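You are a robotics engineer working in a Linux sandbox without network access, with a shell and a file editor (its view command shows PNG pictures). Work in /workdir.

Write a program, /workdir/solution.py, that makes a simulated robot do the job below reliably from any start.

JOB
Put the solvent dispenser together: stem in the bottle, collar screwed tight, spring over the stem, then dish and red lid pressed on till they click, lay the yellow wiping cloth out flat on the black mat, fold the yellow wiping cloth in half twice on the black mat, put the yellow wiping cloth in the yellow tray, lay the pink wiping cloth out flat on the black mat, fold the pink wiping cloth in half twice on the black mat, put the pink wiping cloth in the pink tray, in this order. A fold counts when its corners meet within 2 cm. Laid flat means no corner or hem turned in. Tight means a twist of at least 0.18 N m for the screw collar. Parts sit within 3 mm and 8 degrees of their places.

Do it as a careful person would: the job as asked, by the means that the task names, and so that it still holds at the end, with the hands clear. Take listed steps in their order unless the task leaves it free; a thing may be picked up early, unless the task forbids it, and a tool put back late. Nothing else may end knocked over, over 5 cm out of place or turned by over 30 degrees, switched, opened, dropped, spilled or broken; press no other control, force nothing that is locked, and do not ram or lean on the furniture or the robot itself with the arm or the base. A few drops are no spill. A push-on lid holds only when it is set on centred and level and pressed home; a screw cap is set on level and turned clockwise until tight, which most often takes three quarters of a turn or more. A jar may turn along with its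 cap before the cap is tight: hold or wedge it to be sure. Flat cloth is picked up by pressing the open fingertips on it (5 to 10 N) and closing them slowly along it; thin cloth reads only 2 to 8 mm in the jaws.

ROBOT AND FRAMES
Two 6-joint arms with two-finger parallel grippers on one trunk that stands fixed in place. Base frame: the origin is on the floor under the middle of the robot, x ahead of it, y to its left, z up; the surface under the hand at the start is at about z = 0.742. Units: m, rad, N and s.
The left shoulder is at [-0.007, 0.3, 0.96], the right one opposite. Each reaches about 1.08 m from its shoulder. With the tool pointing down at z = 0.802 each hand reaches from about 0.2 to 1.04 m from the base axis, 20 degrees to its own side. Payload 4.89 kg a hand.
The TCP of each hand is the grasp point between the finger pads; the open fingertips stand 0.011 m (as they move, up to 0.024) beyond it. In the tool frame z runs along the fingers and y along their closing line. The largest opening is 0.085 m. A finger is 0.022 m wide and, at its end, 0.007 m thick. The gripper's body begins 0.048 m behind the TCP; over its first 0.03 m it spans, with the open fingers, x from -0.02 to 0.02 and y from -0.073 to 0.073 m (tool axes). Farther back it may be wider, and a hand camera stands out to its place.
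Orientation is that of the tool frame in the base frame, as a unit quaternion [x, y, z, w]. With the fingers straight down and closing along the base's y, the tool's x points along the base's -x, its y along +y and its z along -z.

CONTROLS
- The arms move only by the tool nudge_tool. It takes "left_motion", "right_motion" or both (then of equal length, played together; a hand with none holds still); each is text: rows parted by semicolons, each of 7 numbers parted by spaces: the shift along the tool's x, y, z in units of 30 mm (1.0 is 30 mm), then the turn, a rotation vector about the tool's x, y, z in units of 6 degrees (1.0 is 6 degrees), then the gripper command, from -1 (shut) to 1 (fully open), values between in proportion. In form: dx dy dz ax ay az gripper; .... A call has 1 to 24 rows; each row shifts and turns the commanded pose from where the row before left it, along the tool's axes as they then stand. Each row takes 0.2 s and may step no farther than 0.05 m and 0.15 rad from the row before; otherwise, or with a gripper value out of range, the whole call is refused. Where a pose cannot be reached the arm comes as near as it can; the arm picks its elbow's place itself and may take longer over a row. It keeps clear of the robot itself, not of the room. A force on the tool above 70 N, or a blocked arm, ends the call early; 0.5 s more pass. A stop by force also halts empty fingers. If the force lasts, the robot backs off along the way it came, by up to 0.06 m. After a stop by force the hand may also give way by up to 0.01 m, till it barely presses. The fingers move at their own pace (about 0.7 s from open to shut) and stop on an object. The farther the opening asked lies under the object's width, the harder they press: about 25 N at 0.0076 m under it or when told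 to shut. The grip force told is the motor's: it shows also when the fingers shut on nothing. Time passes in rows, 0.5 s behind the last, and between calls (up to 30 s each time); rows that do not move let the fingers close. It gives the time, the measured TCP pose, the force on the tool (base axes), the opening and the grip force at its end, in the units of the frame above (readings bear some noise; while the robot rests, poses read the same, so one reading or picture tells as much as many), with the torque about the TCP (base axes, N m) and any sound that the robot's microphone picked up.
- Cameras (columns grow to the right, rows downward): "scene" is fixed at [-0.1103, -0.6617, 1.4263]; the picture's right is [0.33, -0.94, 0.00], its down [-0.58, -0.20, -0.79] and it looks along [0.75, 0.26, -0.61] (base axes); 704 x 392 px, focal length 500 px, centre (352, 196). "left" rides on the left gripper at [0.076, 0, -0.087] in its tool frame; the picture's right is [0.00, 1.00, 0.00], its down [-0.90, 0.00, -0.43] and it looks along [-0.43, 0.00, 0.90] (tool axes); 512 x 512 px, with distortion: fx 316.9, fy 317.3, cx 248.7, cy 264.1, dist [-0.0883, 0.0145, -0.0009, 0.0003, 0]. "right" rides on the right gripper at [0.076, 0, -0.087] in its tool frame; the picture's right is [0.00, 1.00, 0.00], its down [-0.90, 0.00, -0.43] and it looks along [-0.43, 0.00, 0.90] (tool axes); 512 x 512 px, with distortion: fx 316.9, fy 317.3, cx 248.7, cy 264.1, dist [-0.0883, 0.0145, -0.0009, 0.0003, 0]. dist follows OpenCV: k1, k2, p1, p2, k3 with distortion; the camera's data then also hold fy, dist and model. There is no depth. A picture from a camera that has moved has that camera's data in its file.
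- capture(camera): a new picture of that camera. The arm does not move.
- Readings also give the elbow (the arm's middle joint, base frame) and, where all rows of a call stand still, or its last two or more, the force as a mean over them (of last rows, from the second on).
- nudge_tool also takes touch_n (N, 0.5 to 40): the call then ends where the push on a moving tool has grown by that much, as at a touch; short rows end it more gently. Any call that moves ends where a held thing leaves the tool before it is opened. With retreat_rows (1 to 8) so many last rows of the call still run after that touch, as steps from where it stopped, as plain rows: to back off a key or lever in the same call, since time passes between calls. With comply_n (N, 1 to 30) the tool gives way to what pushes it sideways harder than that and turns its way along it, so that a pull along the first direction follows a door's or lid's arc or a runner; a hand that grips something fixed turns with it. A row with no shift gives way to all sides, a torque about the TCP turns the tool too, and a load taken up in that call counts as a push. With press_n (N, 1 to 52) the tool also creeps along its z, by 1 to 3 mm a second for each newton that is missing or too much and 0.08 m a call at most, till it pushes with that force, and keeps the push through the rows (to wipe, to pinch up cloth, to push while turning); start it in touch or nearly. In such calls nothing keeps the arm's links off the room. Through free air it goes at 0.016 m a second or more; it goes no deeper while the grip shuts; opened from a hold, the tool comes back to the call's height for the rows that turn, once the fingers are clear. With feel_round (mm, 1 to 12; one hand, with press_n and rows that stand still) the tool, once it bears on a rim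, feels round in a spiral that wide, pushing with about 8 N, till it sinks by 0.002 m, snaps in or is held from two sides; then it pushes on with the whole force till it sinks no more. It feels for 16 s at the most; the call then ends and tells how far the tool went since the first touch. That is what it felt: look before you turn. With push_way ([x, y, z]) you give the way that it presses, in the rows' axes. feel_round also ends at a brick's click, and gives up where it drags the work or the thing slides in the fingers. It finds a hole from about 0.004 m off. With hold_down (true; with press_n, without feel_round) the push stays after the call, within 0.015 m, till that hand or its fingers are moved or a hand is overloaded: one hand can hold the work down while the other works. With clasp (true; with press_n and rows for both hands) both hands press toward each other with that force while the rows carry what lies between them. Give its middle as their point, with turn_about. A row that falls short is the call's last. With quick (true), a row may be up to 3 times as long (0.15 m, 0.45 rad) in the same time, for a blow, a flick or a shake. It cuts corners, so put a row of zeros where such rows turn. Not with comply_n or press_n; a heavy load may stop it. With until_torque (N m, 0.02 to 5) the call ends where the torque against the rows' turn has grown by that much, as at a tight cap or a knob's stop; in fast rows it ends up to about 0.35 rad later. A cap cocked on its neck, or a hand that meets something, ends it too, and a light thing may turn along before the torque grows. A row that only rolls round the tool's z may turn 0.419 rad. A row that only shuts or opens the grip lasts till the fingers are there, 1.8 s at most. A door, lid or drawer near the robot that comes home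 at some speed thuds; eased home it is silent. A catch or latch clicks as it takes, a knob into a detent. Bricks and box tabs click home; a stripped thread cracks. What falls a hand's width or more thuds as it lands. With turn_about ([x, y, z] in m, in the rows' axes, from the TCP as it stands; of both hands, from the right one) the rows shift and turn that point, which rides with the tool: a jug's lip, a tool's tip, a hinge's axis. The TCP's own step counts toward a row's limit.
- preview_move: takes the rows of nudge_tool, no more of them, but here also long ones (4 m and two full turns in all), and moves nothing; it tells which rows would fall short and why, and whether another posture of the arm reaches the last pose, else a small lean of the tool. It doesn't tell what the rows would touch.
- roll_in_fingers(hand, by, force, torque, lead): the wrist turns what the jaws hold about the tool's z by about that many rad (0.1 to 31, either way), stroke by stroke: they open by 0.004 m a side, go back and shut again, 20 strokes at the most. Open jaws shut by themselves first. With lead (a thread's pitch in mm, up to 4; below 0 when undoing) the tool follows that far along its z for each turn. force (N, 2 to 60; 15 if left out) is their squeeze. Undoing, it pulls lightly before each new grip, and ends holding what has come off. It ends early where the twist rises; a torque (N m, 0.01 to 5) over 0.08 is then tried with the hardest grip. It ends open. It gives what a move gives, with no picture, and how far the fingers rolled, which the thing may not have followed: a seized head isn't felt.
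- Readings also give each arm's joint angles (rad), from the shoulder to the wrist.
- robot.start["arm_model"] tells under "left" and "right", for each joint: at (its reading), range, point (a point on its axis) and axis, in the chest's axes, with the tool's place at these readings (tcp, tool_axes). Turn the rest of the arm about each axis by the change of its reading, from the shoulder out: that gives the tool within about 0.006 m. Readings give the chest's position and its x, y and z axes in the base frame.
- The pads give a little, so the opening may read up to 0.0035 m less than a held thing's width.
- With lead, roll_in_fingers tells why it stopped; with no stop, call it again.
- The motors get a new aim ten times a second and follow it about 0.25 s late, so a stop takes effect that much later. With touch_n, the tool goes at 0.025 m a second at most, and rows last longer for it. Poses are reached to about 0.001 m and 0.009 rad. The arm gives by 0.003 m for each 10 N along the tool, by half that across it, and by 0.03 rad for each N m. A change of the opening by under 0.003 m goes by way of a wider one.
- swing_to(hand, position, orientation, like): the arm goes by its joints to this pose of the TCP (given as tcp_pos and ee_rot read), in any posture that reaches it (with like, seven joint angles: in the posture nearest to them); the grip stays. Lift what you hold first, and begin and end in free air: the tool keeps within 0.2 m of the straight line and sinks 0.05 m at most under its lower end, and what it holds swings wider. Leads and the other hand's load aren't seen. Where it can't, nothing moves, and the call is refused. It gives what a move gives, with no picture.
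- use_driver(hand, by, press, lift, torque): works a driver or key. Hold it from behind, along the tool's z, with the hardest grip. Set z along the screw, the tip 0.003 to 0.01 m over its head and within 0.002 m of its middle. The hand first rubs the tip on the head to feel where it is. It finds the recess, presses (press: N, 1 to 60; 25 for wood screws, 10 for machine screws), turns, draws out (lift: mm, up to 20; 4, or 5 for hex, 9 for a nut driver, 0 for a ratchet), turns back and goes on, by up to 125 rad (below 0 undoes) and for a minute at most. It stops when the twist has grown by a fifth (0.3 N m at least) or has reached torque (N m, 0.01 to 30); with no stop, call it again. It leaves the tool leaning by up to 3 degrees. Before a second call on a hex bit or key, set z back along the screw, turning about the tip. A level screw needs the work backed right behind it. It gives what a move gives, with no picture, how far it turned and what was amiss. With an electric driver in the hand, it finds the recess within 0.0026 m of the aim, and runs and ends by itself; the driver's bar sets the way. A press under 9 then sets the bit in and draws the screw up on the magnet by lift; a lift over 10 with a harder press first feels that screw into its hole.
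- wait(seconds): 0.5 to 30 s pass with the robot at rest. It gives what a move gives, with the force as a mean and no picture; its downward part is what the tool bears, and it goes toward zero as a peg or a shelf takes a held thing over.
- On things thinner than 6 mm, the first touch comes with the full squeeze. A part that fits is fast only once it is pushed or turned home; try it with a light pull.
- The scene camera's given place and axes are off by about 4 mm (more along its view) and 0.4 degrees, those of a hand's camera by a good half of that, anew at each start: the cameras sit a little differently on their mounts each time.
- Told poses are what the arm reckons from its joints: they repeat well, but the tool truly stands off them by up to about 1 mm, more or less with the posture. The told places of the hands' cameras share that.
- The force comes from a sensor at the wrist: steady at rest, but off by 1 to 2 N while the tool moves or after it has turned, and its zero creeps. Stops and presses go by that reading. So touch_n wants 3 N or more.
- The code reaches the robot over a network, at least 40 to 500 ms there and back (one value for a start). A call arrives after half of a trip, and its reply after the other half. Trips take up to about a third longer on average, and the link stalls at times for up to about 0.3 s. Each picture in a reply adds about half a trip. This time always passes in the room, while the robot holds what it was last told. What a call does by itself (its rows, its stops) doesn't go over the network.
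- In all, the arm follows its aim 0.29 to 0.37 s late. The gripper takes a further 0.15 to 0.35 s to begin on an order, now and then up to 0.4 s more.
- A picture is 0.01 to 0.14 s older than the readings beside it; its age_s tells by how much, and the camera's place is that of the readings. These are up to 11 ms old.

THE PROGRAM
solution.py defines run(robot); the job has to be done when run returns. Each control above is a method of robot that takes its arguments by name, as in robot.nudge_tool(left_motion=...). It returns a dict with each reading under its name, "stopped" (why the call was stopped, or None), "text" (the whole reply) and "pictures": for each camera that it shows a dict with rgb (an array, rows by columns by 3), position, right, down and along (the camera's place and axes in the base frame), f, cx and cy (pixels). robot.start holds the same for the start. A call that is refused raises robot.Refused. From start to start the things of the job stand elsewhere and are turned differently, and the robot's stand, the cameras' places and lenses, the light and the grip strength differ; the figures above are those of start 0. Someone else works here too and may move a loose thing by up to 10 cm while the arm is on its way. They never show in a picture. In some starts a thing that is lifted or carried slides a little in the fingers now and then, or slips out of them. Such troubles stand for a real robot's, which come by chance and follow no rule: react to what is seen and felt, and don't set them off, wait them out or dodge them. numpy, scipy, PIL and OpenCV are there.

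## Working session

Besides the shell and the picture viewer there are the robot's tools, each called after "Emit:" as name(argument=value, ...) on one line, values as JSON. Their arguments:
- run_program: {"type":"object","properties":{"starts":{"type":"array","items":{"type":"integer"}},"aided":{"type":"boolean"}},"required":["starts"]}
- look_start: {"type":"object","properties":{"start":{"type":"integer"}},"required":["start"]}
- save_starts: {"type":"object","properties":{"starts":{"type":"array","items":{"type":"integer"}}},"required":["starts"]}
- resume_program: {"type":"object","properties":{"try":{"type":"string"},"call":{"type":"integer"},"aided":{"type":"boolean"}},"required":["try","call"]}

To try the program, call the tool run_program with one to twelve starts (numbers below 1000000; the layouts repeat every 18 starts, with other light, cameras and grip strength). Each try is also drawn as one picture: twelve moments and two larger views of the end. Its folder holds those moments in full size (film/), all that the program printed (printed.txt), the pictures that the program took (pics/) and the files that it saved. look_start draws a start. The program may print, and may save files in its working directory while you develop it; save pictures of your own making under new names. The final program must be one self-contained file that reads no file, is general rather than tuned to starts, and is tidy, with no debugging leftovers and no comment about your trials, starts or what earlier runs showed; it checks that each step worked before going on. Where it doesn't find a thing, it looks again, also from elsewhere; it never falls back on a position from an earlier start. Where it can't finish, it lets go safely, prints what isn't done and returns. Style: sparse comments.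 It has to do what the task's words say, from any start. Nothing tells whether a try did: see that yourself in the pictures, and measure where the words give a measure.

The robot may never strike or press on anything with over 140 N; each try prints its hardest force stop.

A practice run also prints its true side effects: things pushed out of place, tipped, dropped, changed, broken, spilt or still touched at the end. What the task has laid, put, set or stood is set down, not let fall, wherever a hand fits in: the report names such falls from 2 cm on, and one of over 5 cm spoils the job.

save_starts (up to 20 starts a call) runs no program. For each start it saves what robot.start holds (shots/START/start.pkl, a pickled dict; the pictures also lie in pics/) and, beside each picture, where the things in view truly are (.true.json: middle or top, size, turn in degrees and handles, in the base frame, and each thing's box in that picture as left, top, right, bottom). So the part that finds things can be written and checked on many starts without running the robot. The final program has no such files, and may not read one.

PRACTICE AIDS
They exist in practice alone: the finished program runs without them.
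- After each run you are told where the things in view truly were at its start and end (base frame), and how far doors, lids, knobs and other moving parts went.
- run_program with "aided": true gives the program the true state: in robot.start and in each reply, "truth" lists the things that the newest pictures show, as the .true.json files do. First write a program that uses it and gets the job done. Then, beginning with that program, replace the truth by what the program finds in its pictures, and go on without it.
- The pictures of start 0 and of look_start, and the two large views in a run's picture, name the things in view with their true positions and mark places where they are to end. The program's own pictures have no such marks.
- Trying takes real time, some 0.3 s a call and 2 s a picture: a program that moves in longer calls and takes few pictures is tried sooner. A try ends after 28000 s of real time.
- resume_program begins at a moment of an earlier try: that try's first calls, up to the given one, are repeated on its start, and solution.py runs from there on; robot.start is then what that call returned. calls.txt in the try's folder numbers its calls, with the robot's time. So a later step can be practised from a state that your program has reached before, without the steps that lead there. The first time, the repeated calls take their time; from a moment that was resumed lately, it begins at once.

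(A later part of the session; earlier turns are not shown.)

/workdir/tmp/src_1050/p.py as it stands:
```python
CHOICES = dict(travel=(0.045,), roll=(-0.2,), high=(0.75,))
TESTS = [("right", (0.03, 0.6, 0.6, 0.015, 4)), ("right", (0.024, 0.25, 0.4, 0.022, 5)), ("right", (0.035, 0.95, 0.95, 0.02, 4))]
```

```bash
cd /workdir && ls && wc -l src/*.py && cat build.sh
```

```text
__pycache__
build.sh
cam.py
lay.py
mock.py
mont.py
off.py
pics
r.sh
r2.py
runs
shots
solution.py
src
start0
story.py
t2.py
t3.py
t4.py
t5.py
t6.py
t7.py
t_see.py
tmp
z1.py
z2.py
z3.py
z4.py
z5.py
z6.py
z7.py
z8.py
z9.py
   184 src/base.py
    88 src/c0.py
    53 src/cdbg.py
   445 src/cloth.py
   156 src/csee.py
    86 src/dbg.py
   416 src/disp.py
     1 src/p.py
   137 src/rig.py
   237 src/see.py
    53 src/x1.py
    37 src/x10.py
   115 src/x11.py
    23 src/x12.py
    13 src/x13.py
   122 src/x2.py
   109 src/x3.py
     9 src/x4.py
    15 src/x5.py
    69 src/x6.py
   116 src/x7.py
    49 src/x8.py
    98 src/x9.py
  2631 total
#!/bin/bash
# usage: build.sh part1 part2 ...   (concatenates src/*.py into solution.py)
cd /workdir; : > solution.py; for p in "$@"; do cat src/$p.py >> solution.py; done; python3 -m py_compile solution.py && wc -l solution.py
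```

```bash
cd /workdir && cat src/base.py src/see.py
```

```text
import math

import cv2
import numpy as np
from scipy import ndimage
from scipy.optimize import least_squares
from scipy.spatial.transform import Rotation

TABLE_Z = 0.740
MAT_Z = 0.742
MAT_SIDE = 0.35
TABLE_TINT = np.array([0.86, 1.0, 0.865])
UP = np.array([0.0, 0.0, 1.0])
GAP_MAX = 0.085
GIVE = 0.0003
HANDS = ("left", "right")
FINGER_OUTLINE = ((0, 450), (140, 450), (95, 345), (95, 295), (145, 295), (265, 385), (265, 515), (0, 515))


class Trouble(Exception):
    """A step did not work."""


def vec(*v):
    return np.array(v, float)


def unit(v):
    v = np.asarray(v, float)
    return v / (np.linalg.norm(v) + 1e-12)


def norm(v):
    return float(np.linalg.norm(v))


def at(p, z):
    return vec(p[0], p[1], z)


def heading(a):
    return vec(math.cos(a), math.sin(a), 0.0)


def bearing(v):
    return math.atan2(v[1], v[0])


def wrap(a):
    return (a + math.pi) % (2 * math.pi) - math.pi


def turn(rv):
    return Rotation.from_rotvec(rv).as_matrix()


def rotvec(R):
    return Rotation.from_matrix(R).as_rotvec()


def down(yaw=0.0, pitch=0.0, roll=0.0):
    """Tool orientation: fingers down, the camera looking along yaw; pitch lifts the fingers that way."""
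    return turn(UP * yaw) @ turn(vec(0, -pitch, 0)) @ turn(vec(roll, 0, 0)) @ np.diag([-1.0, 1.0, -1.0])


def angles(R):
    """The yaw, pitch and roll from which down() makes R."""
    M = R @ np.diag([-1.0, 1.0, -1.0])
    return vec(math.atan2(M[1, 0], M[0, 0]), math.asin(np.clip(M[2, 0], -1, 1)), math.atan2(M[2, 1], M[2, 2]))


def tip_length(opening):
    """How far the fingertips stand beyond the TCP."""
    return float(np.interp(opening, (0, 0.02, 0.04, 0.06, 0.085), (0.0237, 0.0237, 0.022, 0.0185, 0.0105)))


def lean(R, toward, angle):
    """R, tipped so that the fingers point by angle toward a level direction."""
    return turn(np.cross(-UP, unit(at(toward, 0))) * angle) @ R


def hand_points(opening):
    """Points on the fingers, the gripper's body and the camera, in the tool frame."""
    tip = tip_length(opening)
    out = []
    for back in np.arange(0, 0.075, 0.008):
        outer = np.interp(back, (0.015, 0.06), (opening / 2 + 0.008, 0.05 + 0.27 * opening))
        out += [(x, side * y, tip - back) for x in (-0.013, 0, 0.013) for side in (-1, 1) for y in (opening / 2, outer)]
    out += [(x, y, -0.048) for x in (-0.02, 0.02) for y in np.linspace(-0.065, 0.065, 9)]
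    for a in np.arange(12) * math.pi / 6:
        out += [(0.042 * math.cos(a), 0.042 * math.sin(a), -0.075)]
        out += [(0.076 + r * math.cos(a), r * math.sin(a), -0.075) for r in (0.012, 0.028)]
    return np.array(out)


class Kinematics:
    """Forward and inverse kinematics of one arm."""

    def __init__(self, model, chest):
        keep = [i for i, a in enumerate(model["axis"]) if norm(a) > 0.5]
        self.keep = keep
        self.home = np.array(model["at"])[keep]
        self.range = np.array(model["range"])[keep]
        self.point = np.array(model["point"])[keep] + chest
        self.axis = np.array([unit(model["axis"][i]) for i in keep])
        self.tcp = np.array(model["tcp"]) + chest
        self.tool = Rotation.from_matrix(np.array(model["tool_axes"]).T).as_matrix()
        self.spin = -np.sign(self.axis[-1] @ self.tool[:, 2])

    def forward(self, q):
        R, t = np.eye(3), np.zeros(3)
        points, axes = [], []
        for p, a, d in zip(self.point, self.axis, q - self.home):
            points.append(R @ p + t)
            axes.append(R @ a)
            J = cv2.Rodrigues(a * d)[0]
            t = t + R @ (p - J @ p)
            R = R @ J
        return R @ self.tcp + t, R @ self.tool, np.array(points), np.array(axes)

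    def inverse(self, p, R, q):
        """The joint angles for a pose, followed from q; None if they are out of reach or range."""
        q = np.array(q, float)
        for _ in range(60):
            pc, Rc, points, axes = self.forward(q)
            e = np.r_[p - pc, 0.3 * cv2.Rodrigues(R @ Rc.T)[0].ravel()]
            if norm(e) < 3e-4:
                inside = (q > self.range[:, 0] + 0.04) & (q < self.range[:, 1] - 0.04)
                return q if inside.all() else None
            J = np.vstack([np.cross(axes, pc - points).T, 0.3 * axes.T])
            dq = np.linalg.solve(J.T @ J + 1e-4 * np.eye(6), J.T @ e)
            q += dq * min(1.0, 0.35 / np.abs(dq).max())
            q[2] = max(q[2], 0.02)
        return None


def white_balance(rgb):
    """Colour gains from a picture taken straight down: roughly by the gripper's grey body, then by the table."""
    body = rgb[492:510, 190:320].mean((0, 1)) + 0.5
    gains = body[1] / body
    smooth = cv2.blur(rgb, (5, 5)) * gains + 0.5
    tint = smooth / smooth[..., 1:2]
    table = (np.abs(tint - TABLE_TINT).max(-1) < 0.1) & (smooth[..., 1] > 110)
    return gains * TABLE_TINT / np.median(tint[table], 0) if table.mean() > 0.02 else gains


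class View:
    """One picture with its camera."""

    def __init__(self, data, gains=1.0):
        self.rgb = np.clip(data["rgb"] * gains, 0, 255).astype(np.uint8)
        self.K = np.array([[data["f"], 0, data["cx"]], [0, data.get("fy", data["f"]), data["cy"]], [0, 0, 1.0]])
        self.dist = np.array(data.get("dist", np.zeros(5)), float)
        self.pos = np.array(data["position"], float)
        self.R = Rotation.from_matrix(np.array([data["right"], data["down"], data["along"]]).T).as_matrix()
        self.shades = Shades(self.rgb)
        self.free = np.ones(self.rgb.shape[:2], np.float32)
        for side in (1, -1):
            cv2.fillPoly(self.free, [np.array([(252 + side * u, v) for u, v in FINGER_OUTLINE])], 0)

    def project(self, P):
        P = np.asarray(P, float)
        c = (P - self.pos) @ self.R
        z = np.maximum(c[..., 2], 1e-3)
        x, y = np.clip(c[..., 0] / z, -2, 2), np.clip(c[..., 1] / z, -2, 2)
        k1, k2, p1, p2, k3 = self.dist
        r2 = x * x + y * y
        s = 1 + r2 * (k1 + r2 * (k2 + r2 * k3))
        u = x * s + 2 * p1 * x * y + p2 * (r2 + 2 * x * x)
        v = y * s + p1 * (r2 + 2 * y * y) + 2 * p2 * x * y
        return np.stack([self.K[0, 0] * u + self.K[0, 2], self.K[1, 1] * v + self.K[1, 2]], -1)

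    def rays(self, uv):
        uv = np.asarray(uv, float)
        n = cv2.undistortPointsIter(uv.reshape(-1, 1, 2), self.K, self.dist, None, None, (3, 15, 1e-8)).reshape(-1, 2)
        return (np.c_[n, np.ones(len(n))] @ self.R.T).reshape(uv.shape[:-1] + (3,))

    def on_level(self, uv, z):
        r = self.rays(uv)
        return self.pos + r * ((z - self.pos[2]) / np.minimum(r[..., 2:], -1e-6))

    def sample(self, image, P, how=cv2.INTER_LINEAR):
        uv = self.project(P).astype(np.float32)
        return cv2.remap(image, uv[..., 0], uv[..., 1], how)


def ramp(x, lo, hi):
    return np.clip((x - lo) / (hi - lo), 0, 1)


class Shades:
    """How much each pixel of a picture looks like each material, from 0 to 1."""

    def __init__(self, rgb):
        f = cv2.GaussianBlur(rgb.astype(np.float32), (0, 0), 0.7)
        r, g, b = f[..., 0] + 4, f[..., 1] + 4, f[..., 2] + 4
        light = (r + g + b) / 3
        green = (g - np.maximum(r, b)) / light
        upper = np.s_[:290]
        table = (green[upper] > 0.09) & (light[upper] > 70)
        level = np.percentile(light[upper][table], 70) if table.mean() > 0.03 else 2.6 * np.median(light[upper])
        self.light = light / level
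        spread = (f.max(-1) - f.min(-1)) / (f.max(-1) + 15)
        plain = ramp(spread, 0.3, 0.2) * ramp((g - (r + b) / 2) / light, 0.15, 0.07)
        self.table = ramp(green, 0.04, 0.1)
        self.metal = plain * ramp(self.light, 0.45, 0.65)
        self.black = plain * ramp(self.light, 0.6, 0.48)
        self.white = plain * ramp(self.light, 0.8, 1.0)
        self.grey = plain * ramp(self.light, 0.9, 0.75) * ramp(self.light, 0.25, 0.35)
        self.deep = -np.log(self.light).astype(np.float32)
        self.warm = (r - g) / level
        self.red = ramp((r - np.maximum(g, b)) / r, 0.42, 0.6) * ramp(self.light, 0.2, 0.35)
        self.bronze = ramp((g - b) / r, 0.1, 0.3) * ramp(g / r, 0.84, 0.74) * ramp(g / r, 0.35, 0.45)
        self.yellow = ramp((np.minimum(r, g) - b) / r, 0.15, 0.45) * ramp(g / r, 1.15, 1.03)
        self.pink = ramp((r - g) / r, 0.08, 0.22) * ramp((b - g) / r, 0.0, 0.06)


class Plan:
    """A square of a level plane as a map: x runs up, y to the left."""

    def __init__(self, view, centre, half, z, cell):
        n = int(2 * half / cell) + 1
        self.view, self.cell, self.z = view, cell, z
        self.corner = vec(centre[0] + half, centre[1] + half)
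        self.P = self.world(np.stack(np.meshgrid(np.arange(n), np.arange(n)), -1))
        self.uv = view.project(self.P).astype(np.float32)
        self.seen = self.of(view.free) > 0.99

    def of(self, image):
        return cv2.remap(image, self.uv[..., 0], self.uv[..., 1], cv2.INTER_LINEAR)

    def world(self, ji):
        ji = np.asarray(ji, float)
        x, y = self.corner[0] - ji[..., 1] * self.cell, self.corner[1] - ji[..., 0] * self.cell
        return np.stack([x, y, np.full(x.shape, self.z)], -1)

    def pixel(self, p):
        p = np.asarray(p, float)
        return np.stack([self.corner[1] - p[..., 1], self.corner[0] - p[..., 0]], -1) / self.cell

    def ring(self, image, inner, outer):
        """The mean of a map over a ring round each of its points."""
        n = int(outer / self.cell) + 1
        d = np.hypot(*np.ogrid[-n:n + 1, -n:n + 1]) * self.cell
        k = np.clip((outer - d) / self.cell + 0.5, 0, 1)
        if inner:
            k *= np.clip((d - inner) / self.cell + 0.5, 0, 1)
        return cv2.filter2D(image.astype(np.float32), -1, k / k.sum(), borderType=cv2.BORDER_CONSTANT)

    def behind(self, towers):
        """Where upright cylinders (centre, radius, top) hide the plane."""
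        mask = np.zeros(self.seen.shape, np.uint8)
        eye = self.view.pos
        for centre, radius, top in towers:
            for z in np.linspace(TABLE_Z, top, 14):
                k = (eye[2] - self.z) / (eye[2] - z)
                j, i = self.pixel(eye + k * (at(centre, z) - eye))
                cv2.circle(mask, (round(j), round(i)), round(k * radius / self.cell), 1, -1)
        return mask > 0

    def best(self, score):
        i, j = np.unravel_index(np.argmax(score), score.shape)
        return self.P[i, j].copy(), float(score[i, j])


def edge_fit(view, centre, edges, span=0.004):
    """Shifts a centre till circles round it lie on edges: (image, radius, top z, height of the wall, cap)."""
    a = np.arange(60) * math.pi / 30
    out = np.stack([np.cos(a), np.sin(a), 0 * a], -1)
    far = out @ (centre - view.pos) > 0
    for reach in (span, span / 6):
        g = np.linspace(-reach, reach, 17)
        tries = at(centre, 0) + np.stack(np.meshgrid(g, g, [0]), -1).reshape(-1, 1, 3)
        score = 0
        for image, radius, top, wall, cap in edges:
            P = tries + np.where(far, top, top - wall)[:, None] * UP
            step = view.sample(image, P + out * (radius - 0.001)) - view.sample(image, P + out * (radius + 0.001))
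            score = score + np.clip(step / cap, -1, 1).mean(1)
        weight = np.exp((score - score.max()) / 0.01)
        centre = at(weight @ tries[:, 0] / weight.sum(), centre[2])
    return centre, float(score.max())


PARTS = {"collar": (0.0195, 0.018), "spring": (0.009, 0.017), "dish": (0.021, 0.019), "lid": (0.0235, 0.016)}
NECK_Z = 0.832
POST_Z = 0.825
STEM_SHAPE = ((-0.057, -0.028, 0.006), (-0.028, -0.026, 0.015), (-0.026, -0.005, 0.0105), (-0.005, 0.005, 0.007),
              (0.005, 0.057, 0.003))
STEM_SLOPE = math.radians(8)


def find_mat(view):
    plan = Plan(view, view.pos + vec(0.2, 0, 0), 0.45, MAT_Z, 0.002)
    s = view.shades
    dark = ((plan.of(s.light + s.table + s.yellow + s.pink) < 0.62) & plan.seen).astype(np.uint8)
    dark = cv2.morphologyEx(dark, cv2.MORPH_OPEN, np.ones((5, 5)))
    for c in sorted(cv2.findContours(dark, cv2.RETR_LIST, cv2.CHAIN_APPROX_NONE)[0], key=cv2.contourArea)[::-1][:5]:
        filled = cv2.drawContours(np.zeros_like(dark), [c], 0, 1, -1)
        filled = cv2.morphologyEx(filled, cv2.MORPH_OPEN, np.ones((41, 41)))
        if filled.any():
            middle, size, _ = cv2.minAreaRect(cv2.findNonZero(filled))
            if all(abs(side * plan.cell - MAT_SIDE) < 0.03 for side in size):
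                return plan.world(middle)
    return None


def find_wall(view, mat):
    """Where the table ends behind the mat, if the picture shows it."""
    plan = Plan(view, mat + vec(0.4, 0, 0), 0.2, TABLE_Z, 0.002)
    seen = plan.seen.sum(1)
    table = (plan.of(view.shades.table) * plan.seen).sum(1) > 0.4 * np.maximum(seen, 40)
    last = np.argmax(table)
    return plan.P[last, 0, 0] if last > 5 and seen[last - 5] > 40 else None


def find_bottle(view, near, half):
    plan = Plan(view, near, half, NECK_Z - 0.004, 0.001)
    s = view.shades
    white = plan.of(s.white) * plan.seen
    deep = plan.of(np.clip(s.deep, -0.3, 0.9))
    score = plan.ring(white, 0.0115, 0.02) * np.clip(plan.ring(deep, 0, 0.007) - plan.ring(deep, 0.0115, 0.015), 0, 0.6) / 0.6
    return plan.best(score)


def find_white(view, near, half):
    """Roughly where the bottle stands, whatever is on it."""
    plan = Plan(view, near, half + 0.04, 0.8, 0.002)
    white = plan.of(view.shades.metal) * plan.seen
    filled = np.maximum(white, 0.7 * plan.of(1 - view.shades.table) * plan.seen)
    return plan.best(plan.ring(white, 0.02, 0.028) + plan.ring(filled, 0, 0.02) - 1.5 * plan.ring(white, 0.04, 0.05))


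def top_edges(view, fitted):
    """The circles by which the bottle is measured when these parts are on it."""
    s = view.shades
    if "lid" in fitted:
        return [(s.warm, 0.0235, 0.879, 0.016, 0.5)]
    if "dish" in fitted:
        return [(1 - s.table, 0.021, 0.8755, 0, 0.8), (s.metal, 0.021, 0.8755, 0, 1.4)]
    if "collar" in fitted:
        return [(-s.light, 0.0195, 0.838, 0.018, 0.35)]
    if "stem" in fitted:
        return [(1 - s.table, 0.028, 0.813, 0.07, 0.8)]
    return [(-s.light, 0.011, NECK_Z, 0, 0.3)]


def find_post(view, near, half):
    plan = Plan(view, near, half, POST_Z, 0.001)
    s = view.shades
    deep = plan.of(np.clip(s.deep, 0, 2))
    hole = np.clip(plan.ring(deep, 0, 0.009) - plan.ring(deep, 0.012, 0.0145), 0, 0.6) / 0.6
    free = np.clip(2 * plan.ring(plan.of(s.table), 0.017, 0.021), 0, 1)
    return plan.best(plan.ring(plan.of(s.grey) * plan.seen, 0.0115, 0.0145) * hole * free)


def find_part(view, name, near, half, towers, floor=MAT_Z - 0.001):
    """The likeliest place of a round part, and how well it fits."""
    radius, height = PARTS[name]
    s = view.shades
    plan = Plan(view, near, half + 0.03, floor + height * (0.55 if name in ("spring", "lid") else 0.95), 0.001)
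    seen = plan.seen & ~plan.behind(towers)
    image = plan.of({"collar": s.black, "spring": s.bronze, "dish": s.metal, "lid": s.red}[name])
    inside = plan.ring(image * seen, 0.008 if name == "collar" else radius * 0.5 * (name == "spring"), radius - 0.001)
    outside = plan.ring(image * plan.seen, radius + 0.005, radius + 0.010)
    score = inside - outside
    if name == "collar":
        deep = plan.of(np.clip(s.deep, 0.7, 3))
        hole = plan.ring(deep, 0, 0.005) - plan.ring(deep, 0.008, 0.016)
        score = ramp(inside, 0.6, 0.95) * np.maximum(np.tanh((hole - 0.1) / 0.4), ramp(score, 0.5, 0.9))
    if name == "spring":
        score = 1.4 * inside - 2 * outside - 2 * plan.ring(plan.of(s.yellow), 0.015, 0.022)
    if name == "dish":
        score = inside * (1 - 1.5 * outside)
    return plan.best(score * (np.abs(plan.P - near)[..., :2].max(-1) <= half))


def refine_part(view, name, centre, floor):
    radius, height = PARTS[name]
    s, top = view.shades, floor + height
    edges = {"collar": [(s.deep, 0.0065, top, 0, 0.7), (1 - s.table, radius, top, height, 1)],
             "spring": [(s.warm, radius, top, height, 0.3)],
             "dish": [(s.metal, radius, top, 0, 1)],
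             "lid": [(s.warm, radius, top, height, 0.6)]}[name]
    return edge_fit(view, centre, edges, 0.006)


def stem_marks():
    """Points (along, across) inside the stem's outline and beside it, with their weights."""
    inside, outside = [], []
    for a, b, r in STEM_SHAPE:
        for s in np.arange(a + 0.001, b, 0.002):
            inside += [(s, k * (r - 0.0015)) for k in (-1, 0, 1)]
            outside += [(s, k * (r + 0.003)) for k in (-1, 1)]
    outside += [(e, k * 0.002) for e in (-0.060, -0.061, -0.062, 0.060, 0.061, 0.062) for k in (-1, 1)]
    return np.array(inside + outside), np.r_[[1 / len(inside)] * len(inside), [-1.2 / len(outside)] * len(outside)]


def find_stem(view, near, half, towers):
    """The middle of the lying stem, the bearing of its tip, and how well it fits."""
    plan = Plan(view, near, half + 0.06, 0.752, 0.002)
    shade = view.shades.metal * (0.6 + 0.4 * view.shades.white)
    image = plan.of(cv2.GaussianBlur(shade, (0, 0), 0.7)) * (plan.seen & ~plan.behind(towers))
    marks, weights = stem_marks()
    found = []
    for a in np.radians(np.arange(0, 360, 5)):
        offset = marks[:, :1] * heading(a) + marks[:, 1:] * heading(a + math.pi / 2)
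        k = np.zeros((71, 71), np.float32)
        np.add.at(k, tuple(np.round(35 - offset[:, :2] / plan.cell).astype(int).T), weights)
        score = cv2.filter2D(image, -1, k, borderType=cv2.BORDER_CONSTANT)
        found.append(plan.best(score * (np.abs(plan.P - near)[..., :2].max(-1) <= half)) + (a,))
    centre, _, a = max(found, key=lambda f: f[1])
    for reach, sweep in ((0.004, 0.07), (0.0012, 0.02)):
        g = np.linspace(-reach, reach, 9)
        tries = at(centre, 0.752) + np.stack(np.meshgrid(g, g, [0]), -1).reshape(-1, 1, 3)
        found = []
        for b in a + np.linspace(-sweep, sweep, 7):
            axis = heading(b) * math.cos(STEM_SLOPE) - UP * math.sin(STEM_SLOPE)
            score = view.sample(shade, tries + marks[:, :1] * axis + marks[:, 1:] * heading(b + math.pi / 2)) @ weights
            found.append((tries[np.argmax(score), 0], b, float(score.max())))
        centre, a, best = max(found, key=lambda f: f[2])
    return centre, wrap(a), best
```

```bash
cd /workdir && cat src/rig.py src/csee.py
```

```text
class Rig:
    """Moves the arms along paths given in the base frame and takes the pictures."""

    def __init__(self, robot):
        self.robot = robot
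        self.now = robot.start
        chest = np.array(robot.start["chest position"])
        self.kin = {h: Kinematics(robot.start["arm_model"][h], chest) for h in HANDS}
        self.opening = {h: self.gap(h) for h in HANDS}
        self.bias = {h: np.zeros(3) for h in HANDS}
        self.gains = {h: white_balance(robot.start["pictures"][h]["rgb"]) for h in HANDS}
        self.pushing = {h: 0 for h in HANDS}
        self.snaps = self.bumps = 0
        self.short = False
        self.wall = math.inf
        self.seed = {h: self.joints(h) for h in HANDS}
        for h in HANDS:
            middle = self.kin[h].inverse(vec(0.62, 0.25 if h == "left" else -0.35, 0.95), down(), self.seed[h])
            self.seed[h] = self.seed[h] if middle is None else middle

    def pose(self, hand):
        return np.array(self.now[hand + "_tcp_pos"]), Rotation.from_quat(self.now[hand + "_ee_rot"]).as_matrix()

    def gap(self, hand):
        return self.now[hand + "_finger_gap"]

    def force(self, hand):
        return np.array(self.now[hand + "_ft_force"])

    def joints(self, hand):
        return np.array(self.now[hand + "_joint angles"])[self.kin[hand].keep]

    def twist(self, hand):
        return self.now[hand + "_torque"][2]

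    def call(self, name, **args):
        try:
            self.now = getattr(self.robot, name)(**args)
        except self.robot.Refused as why:
            raise Trouble("a move was refused: %s" % why)
        self.snaps += "snap" in self.now["text"]
        self.short = "out of reach" in self.now["text"]
        self.bumps += "passed its limit" in (self.now["stopped"] or "")
        if self.bumps > 2:
            self.bumps = 0
            raise Trouble("the arm keeps running into something")
        return self.now

    def look(self, hand):
        shot = self.robot.capture(camera=hand)
        self.shot = shot  #D
        view = View(shot["pictures"][hand], self.gains[hand])
        view.pos -= self.pose(hand)[1] @ self.bias[hand]
        return view

    def reaches(self, hand, p, R, opening=GAP_MAX):
        foremost = max((hand_points(opening) @ R[0]).max(), 0.058 - 0.12 * R[0, 2], 0.058 - 0.36 * R[0, 2])
        if p[0] + foremost > self.wall - 0.004:
            return False
        kin = self.kin[hand]
        yaw, pitch, roll = angles(R)
        q = kin.inverse(p, R, self.seed[hand] + vec(0, 0, 0, 0, 0, kin.spin * yaw))
        return q is not None and q[2] > 0.25

    def leaning(self, hand, p, R, opening=GAP_MAX):
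        """The pose, leant outward as far as the arm needs to reach it and to stay off the wall."""
        for angle in np.radians(np.arange(0, 60, 3)):
            leant = lean(R, p - self.kin[hand].point[0], angle)
            if self.reaches(hand, p, leant, opening):
                return p, leant
        raise Trouble("a place is out of reach")

    def rows(self, hand, poses):
        p, R = self.pose(hand)
        out = []
        for p1, R1, opening in poses:
            grip = np.clip(2 * opening / GAP_MAX - 1, -1, 1)
            row = np.r_[R.T @ (p1 - p) / 0.03, rotvec(R.T @ R1) / math.radians(6), grip]
            out.append(" ".join("%.4f" % v for v in row))
            p, R = p1, R1
        return out

    def play(self, paths, step=0.045, swing=0.135, spin=0.4, **options):
        """paths: for each hand, equally many waypoints (position, orientation[, opening]), played together."""
        poses = {h: [] for h in paths}
        last = {h: (self.pose(h)[0], angles(self.pose(h)[1])) for h in paths}
        for marks in zip(*paths.values()):
            goals = {h: (m[0], angles(m[1])) for h, m in zip(paths, marks)}
            count = 1
            for h, (p, e) in goals.items():
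                d = np.abs(e - last[h][1])
                way = norm(p - last[h][0])
                most = spin if way + d[1] + d[2] + abs(e[1]) + abs(e[2]) < 1e-6 else swing
                count = max(count, math.ceil(way / step), math.ceil(math.hypot(d[0] + d[2], d[1]) / most))
            for h, m in zip(paths, marks):
                (p0, e0), (p1, e1) = last[h], goals[h]
                if len(m) > 2:
                    self.opening[h] = m[2]
                poses[h] += [(p0 + t * (p1 - p0), down(*(e0 + t * (e1 - e0))), self.opening[h])
                             for t in np.arange(1, count + 1) / count]
            last = goals
        total = len(next(iter(poses.values())))
        size = math.ceil(total / math.ceil(total / 24))
        rows = {h: self.rows(h, poses[h]) for h in paths}
        for i in range(0, total, size):
            self.call("nudge_tool", **{h + "_motion": ";".join(rows[h][i:i + size]) for h in paths}, **options)
            if self.now["stopped"] or self.short:
                break
        return self.now["stopped"]

    def move(self, hand, *marks, **options):
        return self.play({hand: marks}, **options)

    def grip(self, hand, opening):
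        self.opening[hand] = opening
        self.call("nudge_tool", **{hand + "_motion": "0 0 0 0 0 0 %.4f" % np.clip(2 * opening / GAP_MAX - 1, -1, 1)})
        return self.gap(hand)

    def press(self, hand, force, rows=3, **options):
        p, R = self.pose(hand)
        self.pushing[hand] = force
        return self.move(hand, *[(p, R)] * rows, press_n=force, push_way=[float(v) for v in R.T @ -UP], **options)

    def roll(self, hand, angle, force):
        """Turns the tool clockwise round its own axis while it presses."""
        count = math.ceil(angle / 0.25)
        row = "0 0 0 0 0 %.4f -1" % (angle / count / math.radians(6))
        self.call("nudge_tool", **{hand + "_motion": ";".join([row] * count)}, press_n=force)

    def ease(self, hand):
        """Takes the push of the last press off."""
        p, R = self.pose(hand)
        if self.pushing[hand]:
            self.move(hand, (p + UP * GIVE * self.pushing[hand], R))
        self.pushing[hand] = 0


CLOTH_SIDE = 0.278
TRAY_SIDE = 0.19
TRAY_Z = 0.744
RIM_Z = 0.77


class Outline:
    """The outline of a cloth that lies on the table, counter-clockwise in steps of a millimetre."""

    def __init__(self, plan, contour):
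        self.plan = plan
        self.mask = cv2.drawContours(np.zeros(plan.seen.shape, np.uint8), [contour], 0, 1, -1)
        self.area = cv2.contourArea(contour) * plan.cell ** 2
        self.whole = not (cv2.dilate(self.mask, np.ones((5, 5))) & ~plan.seen).any()
        pts = plan.world(ndimage.gaussian_filter1d(contour[:, 0].astype(float), 1.5, axis=0, mode="wrap"))
        s = np.r_[0, np.cumsum(np.linalg.norm(np.diff(pts, axis=0), axis=1))]
        pts = np.stack([np.interp(np.arange(0, s[-1], 0.001), s, pts[:, k]) for k in range(3)], -1)
        self.points = pts if np.cross(pts, np.roll(pts, -1, 0))[:, 2].sum() > 0 else pts[::-1]
        self.middle = plan.P[self.mask > 0].mean(0)
        self.depth = cv2.distanceTransform(self.mask, cv2.DIST_L2, 5) * plan.cell

    def bend(self, arm):
        a, b = self.points - np.roll(self.points, arm, 0), np.roll(self.points, -arm, 0) - self.points
        return np.arctan2(np.cross(a, b)[:, 2], (a * b).sum(1))

    def inset(self, p):
        """How far inside the outline a point lies."""
        j, i = np.clip(np.round(self.plan.pixel(p)).astype(int), 0, len(self.depth) - 1)
        return float(self.depth[i, j])

    def box(self):
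        """The four corners of the smallest rectangle round the outline: near left, near right, far right, far left."""
        pts = np.array([at(p, MAT_Z) for p in cv2.boxPoints(cv2.minAreaRect(self.points[:, :2].astype(np.float32)))])
        return pts[np.argsort([(bearing(p - pts.mean(0)) - math.pi / 2) % (2 * math.pi) for p in pts])]

    def quad(self):
        """The outline's four outermost points, in the same order."""
        nl, nr, _, fl = self.box()
        left, ahead = unit(nl - nr), unit(fl - nl)
        return self.points[[np.argmax(self.points @ (i * left + j * ahead)) for i, j in ((1, -1), (-1, -1), (-1, 1), (1, 1))]]

    def misfit(self, width, depth):
        """How far the outline is from a rectangle of that size."""
        quad, box = self.quad(), self.box()
        size = vec(width, depth, width, depth)
        short = size - np.linalg.norm(quad - np.roll(quad, -1, 0), axis=1)
        long = np.linalg.norm(box - np.roll(box, -1, 0), axis=1) - size
        dent = max(cv2.pointPolygonTest(quad[:, :2].astype(np.float32), (p[0], p[1]), True) for p in self.points[::3])
        log("misfit short", np.round(short * 1000), "long", np.round(long[:2] * 1000), "dent", round(dent * 1000), "area", self.area / width / depth, self.whole)  #D
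        return max(short.max(), long.max() - 0.002, dent, (width * depth - self.area) / width)

    def corners(self):
        """(index, point, way into the cloth, angle) for each corner of the outline."""
        wide = self.bend(35)
        both = wide + self.bend(10)
        out = []
        for i in np.flatnonzero((both == ndimage.maximum_filter1d(both, 31, mode="wrap")) & (wide > 0.7)):
            p = self.points[i]
            a, b = (unit(self.points[(i + k) % len(self.points)] - p) for k in (-45, 45))
            out.append((i, p, unit(a + b), math.acos(np.clip(a @ b, -1, 1))))
        return out

    def hems(self):
        """(misfit, left corner, right corner) for the stretches on the near side that may be a whole hem."""
        out = []
        for i, p, _, a in self.corners():
            for j, q, _, b in self.corners():
                if 0.2 < norm(p - q) < 0.31 and 1.05 < bearing(p - q) < 2.65:
                    between = np.roll(self.points, -i, 0)[:(j - i) % len(self.points)]
                    bow = np.abs(np.cross(between - p, unit(q - p))[:, 2]).max()
                    skew = abs(a - math.pi / 2) + abs(b - math.pi / 2)
                    out.append((abs(norm(p - q) - CLOTH_SIDE) / 0.02 + bow / 0.02 + skew / 0.4, p, q))
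        return sorted(out, key=lambda hem: hem[0])


class Tray:
    """Where a tray stands."""

    def __init__(self, box):
        self.middle = at(box.mean(0), TRAY_Z)
        self.skew = wrap(4 * bearing(box[1] - box[0])) / 4

    def beyond(self, P):
        """How far points lie outside the rim."""
        return np.abs((P - self.middle) @ turn(UP * self.skew))[..., :2].max(-1) - TRAY_SIDE / 2

    def rim(self):
        """The rim as a row of upright cylinders."""
        return [(self.middle + (heading(a) + heading(a + math.pi / 2) * k) * TRAY_SIDE / 2, 0.005, RIM_Z)
                for a in self.skew + np.arange(4) * math.pi / 2 for k in np.linspace(-1, 1, 12)]


def patches(view, colour, plan, allowed=True):
    mask = ((plan.of(getattr(view.shades, colour)) > 0.5) & plan.seen & allowed).astype(np.uint8)
    mask = cv2.morphologyEx(mask, cv2.MORPH_OPEN, np.ones((3, 3)))
    contours = cv2.findContours(mask, cv2.RETR_EXTERNAL, cv2.CHAIN_APPROX_NONE)[0]
    return sorted((c for c in contours if cv2.contourArea(c) * plan.cell ** 2 > 0.003), key=cv2.contourArea, reverse=True)


def find_cloth(view, colour, near, tray):
    plan = Plan(view, near, 0.3, MAT_Z + 0.003, 0.001)
    rim = view.pos + (plan.P - view.pos) * (view.pos[2] - RIM_Z) / (view.pos[2] - plan.z)
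    found = patches(view, colour, plan, np.minimum(tray.beyond(plan.P), tray.beyond(rim)) > 0.008)
    return Outline(plan, found[0]) if found else None


def find_tray(view, colour, near):
    plan = Plan(view, near, 0.34, RIM_Z, 0.0015)
    for c in patches(view, colour, plan):
        rect = cv2.minAreaRect(c)
        if all(-0.01 < side * plan.cell - TRAY_SIDE < 0.025 for side in rect[1]) and cv2.contourArea(c) > 0.93 * np.prod(rect[1]):
            return Tray(plan.world(cv2.boxPoints(rect)))
    return None


def hanging_mask(view, colour, anchor):
    """The pixels of a cloth that hangs at anchor, and about where its lowest point is."""
    mask = cv2.morphologyEx((getattr(view.shades, colour) > 0.35).astype(np.uint8), cv2.MORPH_OPEN, np.ones((2, 2)))
    count, labels, stats, _ = cv2.connectedComponentsWithStats(mask)
    facing = unit(at(anchor - view.pos, 0))
    for label in 1 + np.argsort(-stats[1:, 4])[:4]:
        if stats[label, 4] > 300:
            rays = view.rays(np.argwhere(labels == label)[:, ::-1])
            P = view.pos + rays * (((anchor - view.pos) @ facing) / np.maximum(rays @ facing, 1e-3))[:, None]
            if P[:, 2].max() > view.pos[2] + 0.01 and norm((np.median(P, 0) - anchor)[:2]) < 0.12:
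                return labels == label, P[P[:, 2] < P[:, 2].min() + 0.003].mean(0)
    return None, None


class Hull:
    """The room that a hanging cloth can fill, from its outlines at several turns round an upright axis."""

    def __init__(self, axis, sights, low):
        g = np.arange(-0.12, 0.12, 0.003)
        self.heights = low + np.arange(-0.03, 0.11, 0.003)
        self.grid = np.stack(np.meshgrid(g, g, [0.0]), -1).reshape(-1, 3)
        self.outside = 0
        for view, mask, yaw in sights:
            away = 1 + cv2.distanceTransform((~mask).astype(np.uint8), cv2.DIST_L2, 3)
            P = at(axis, 0) + self.grid @ turn(UP * yaw).T + self.heights[:, None, None] * UP
            pixels = view.sample(away, P)
            metres = np.where(pixels < 0.9, 1, (pixels - 1) * np.linalg.norm(P - view.pos, axis=-1) / view.K[0, 0])
            self.outside = np.maximum(self.outside, metres)
        filled = self.outside.min(1) < 0.004
        self.low = self.heights[np.argmax(filled)] + 0.002 if filled.any() else None

    def ends(self, z):
        """The two ends of the level cut at z, from the axis and at yaw 0."""
        outside = self.outside[np.argmin(np.abs(self.heights - z))]
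        pts = self.grid[outside < outside.min() + 0.003]
        middle = pts.mean(0)
        way = np.linalg.svd(pts - middle, full_matrices=False)[2][0]
        along = (pts - middle) @ way
        return pts[along < along.min() + 0.004].mean(0), pts[along > along.max() - 0.004].mean(0)
```

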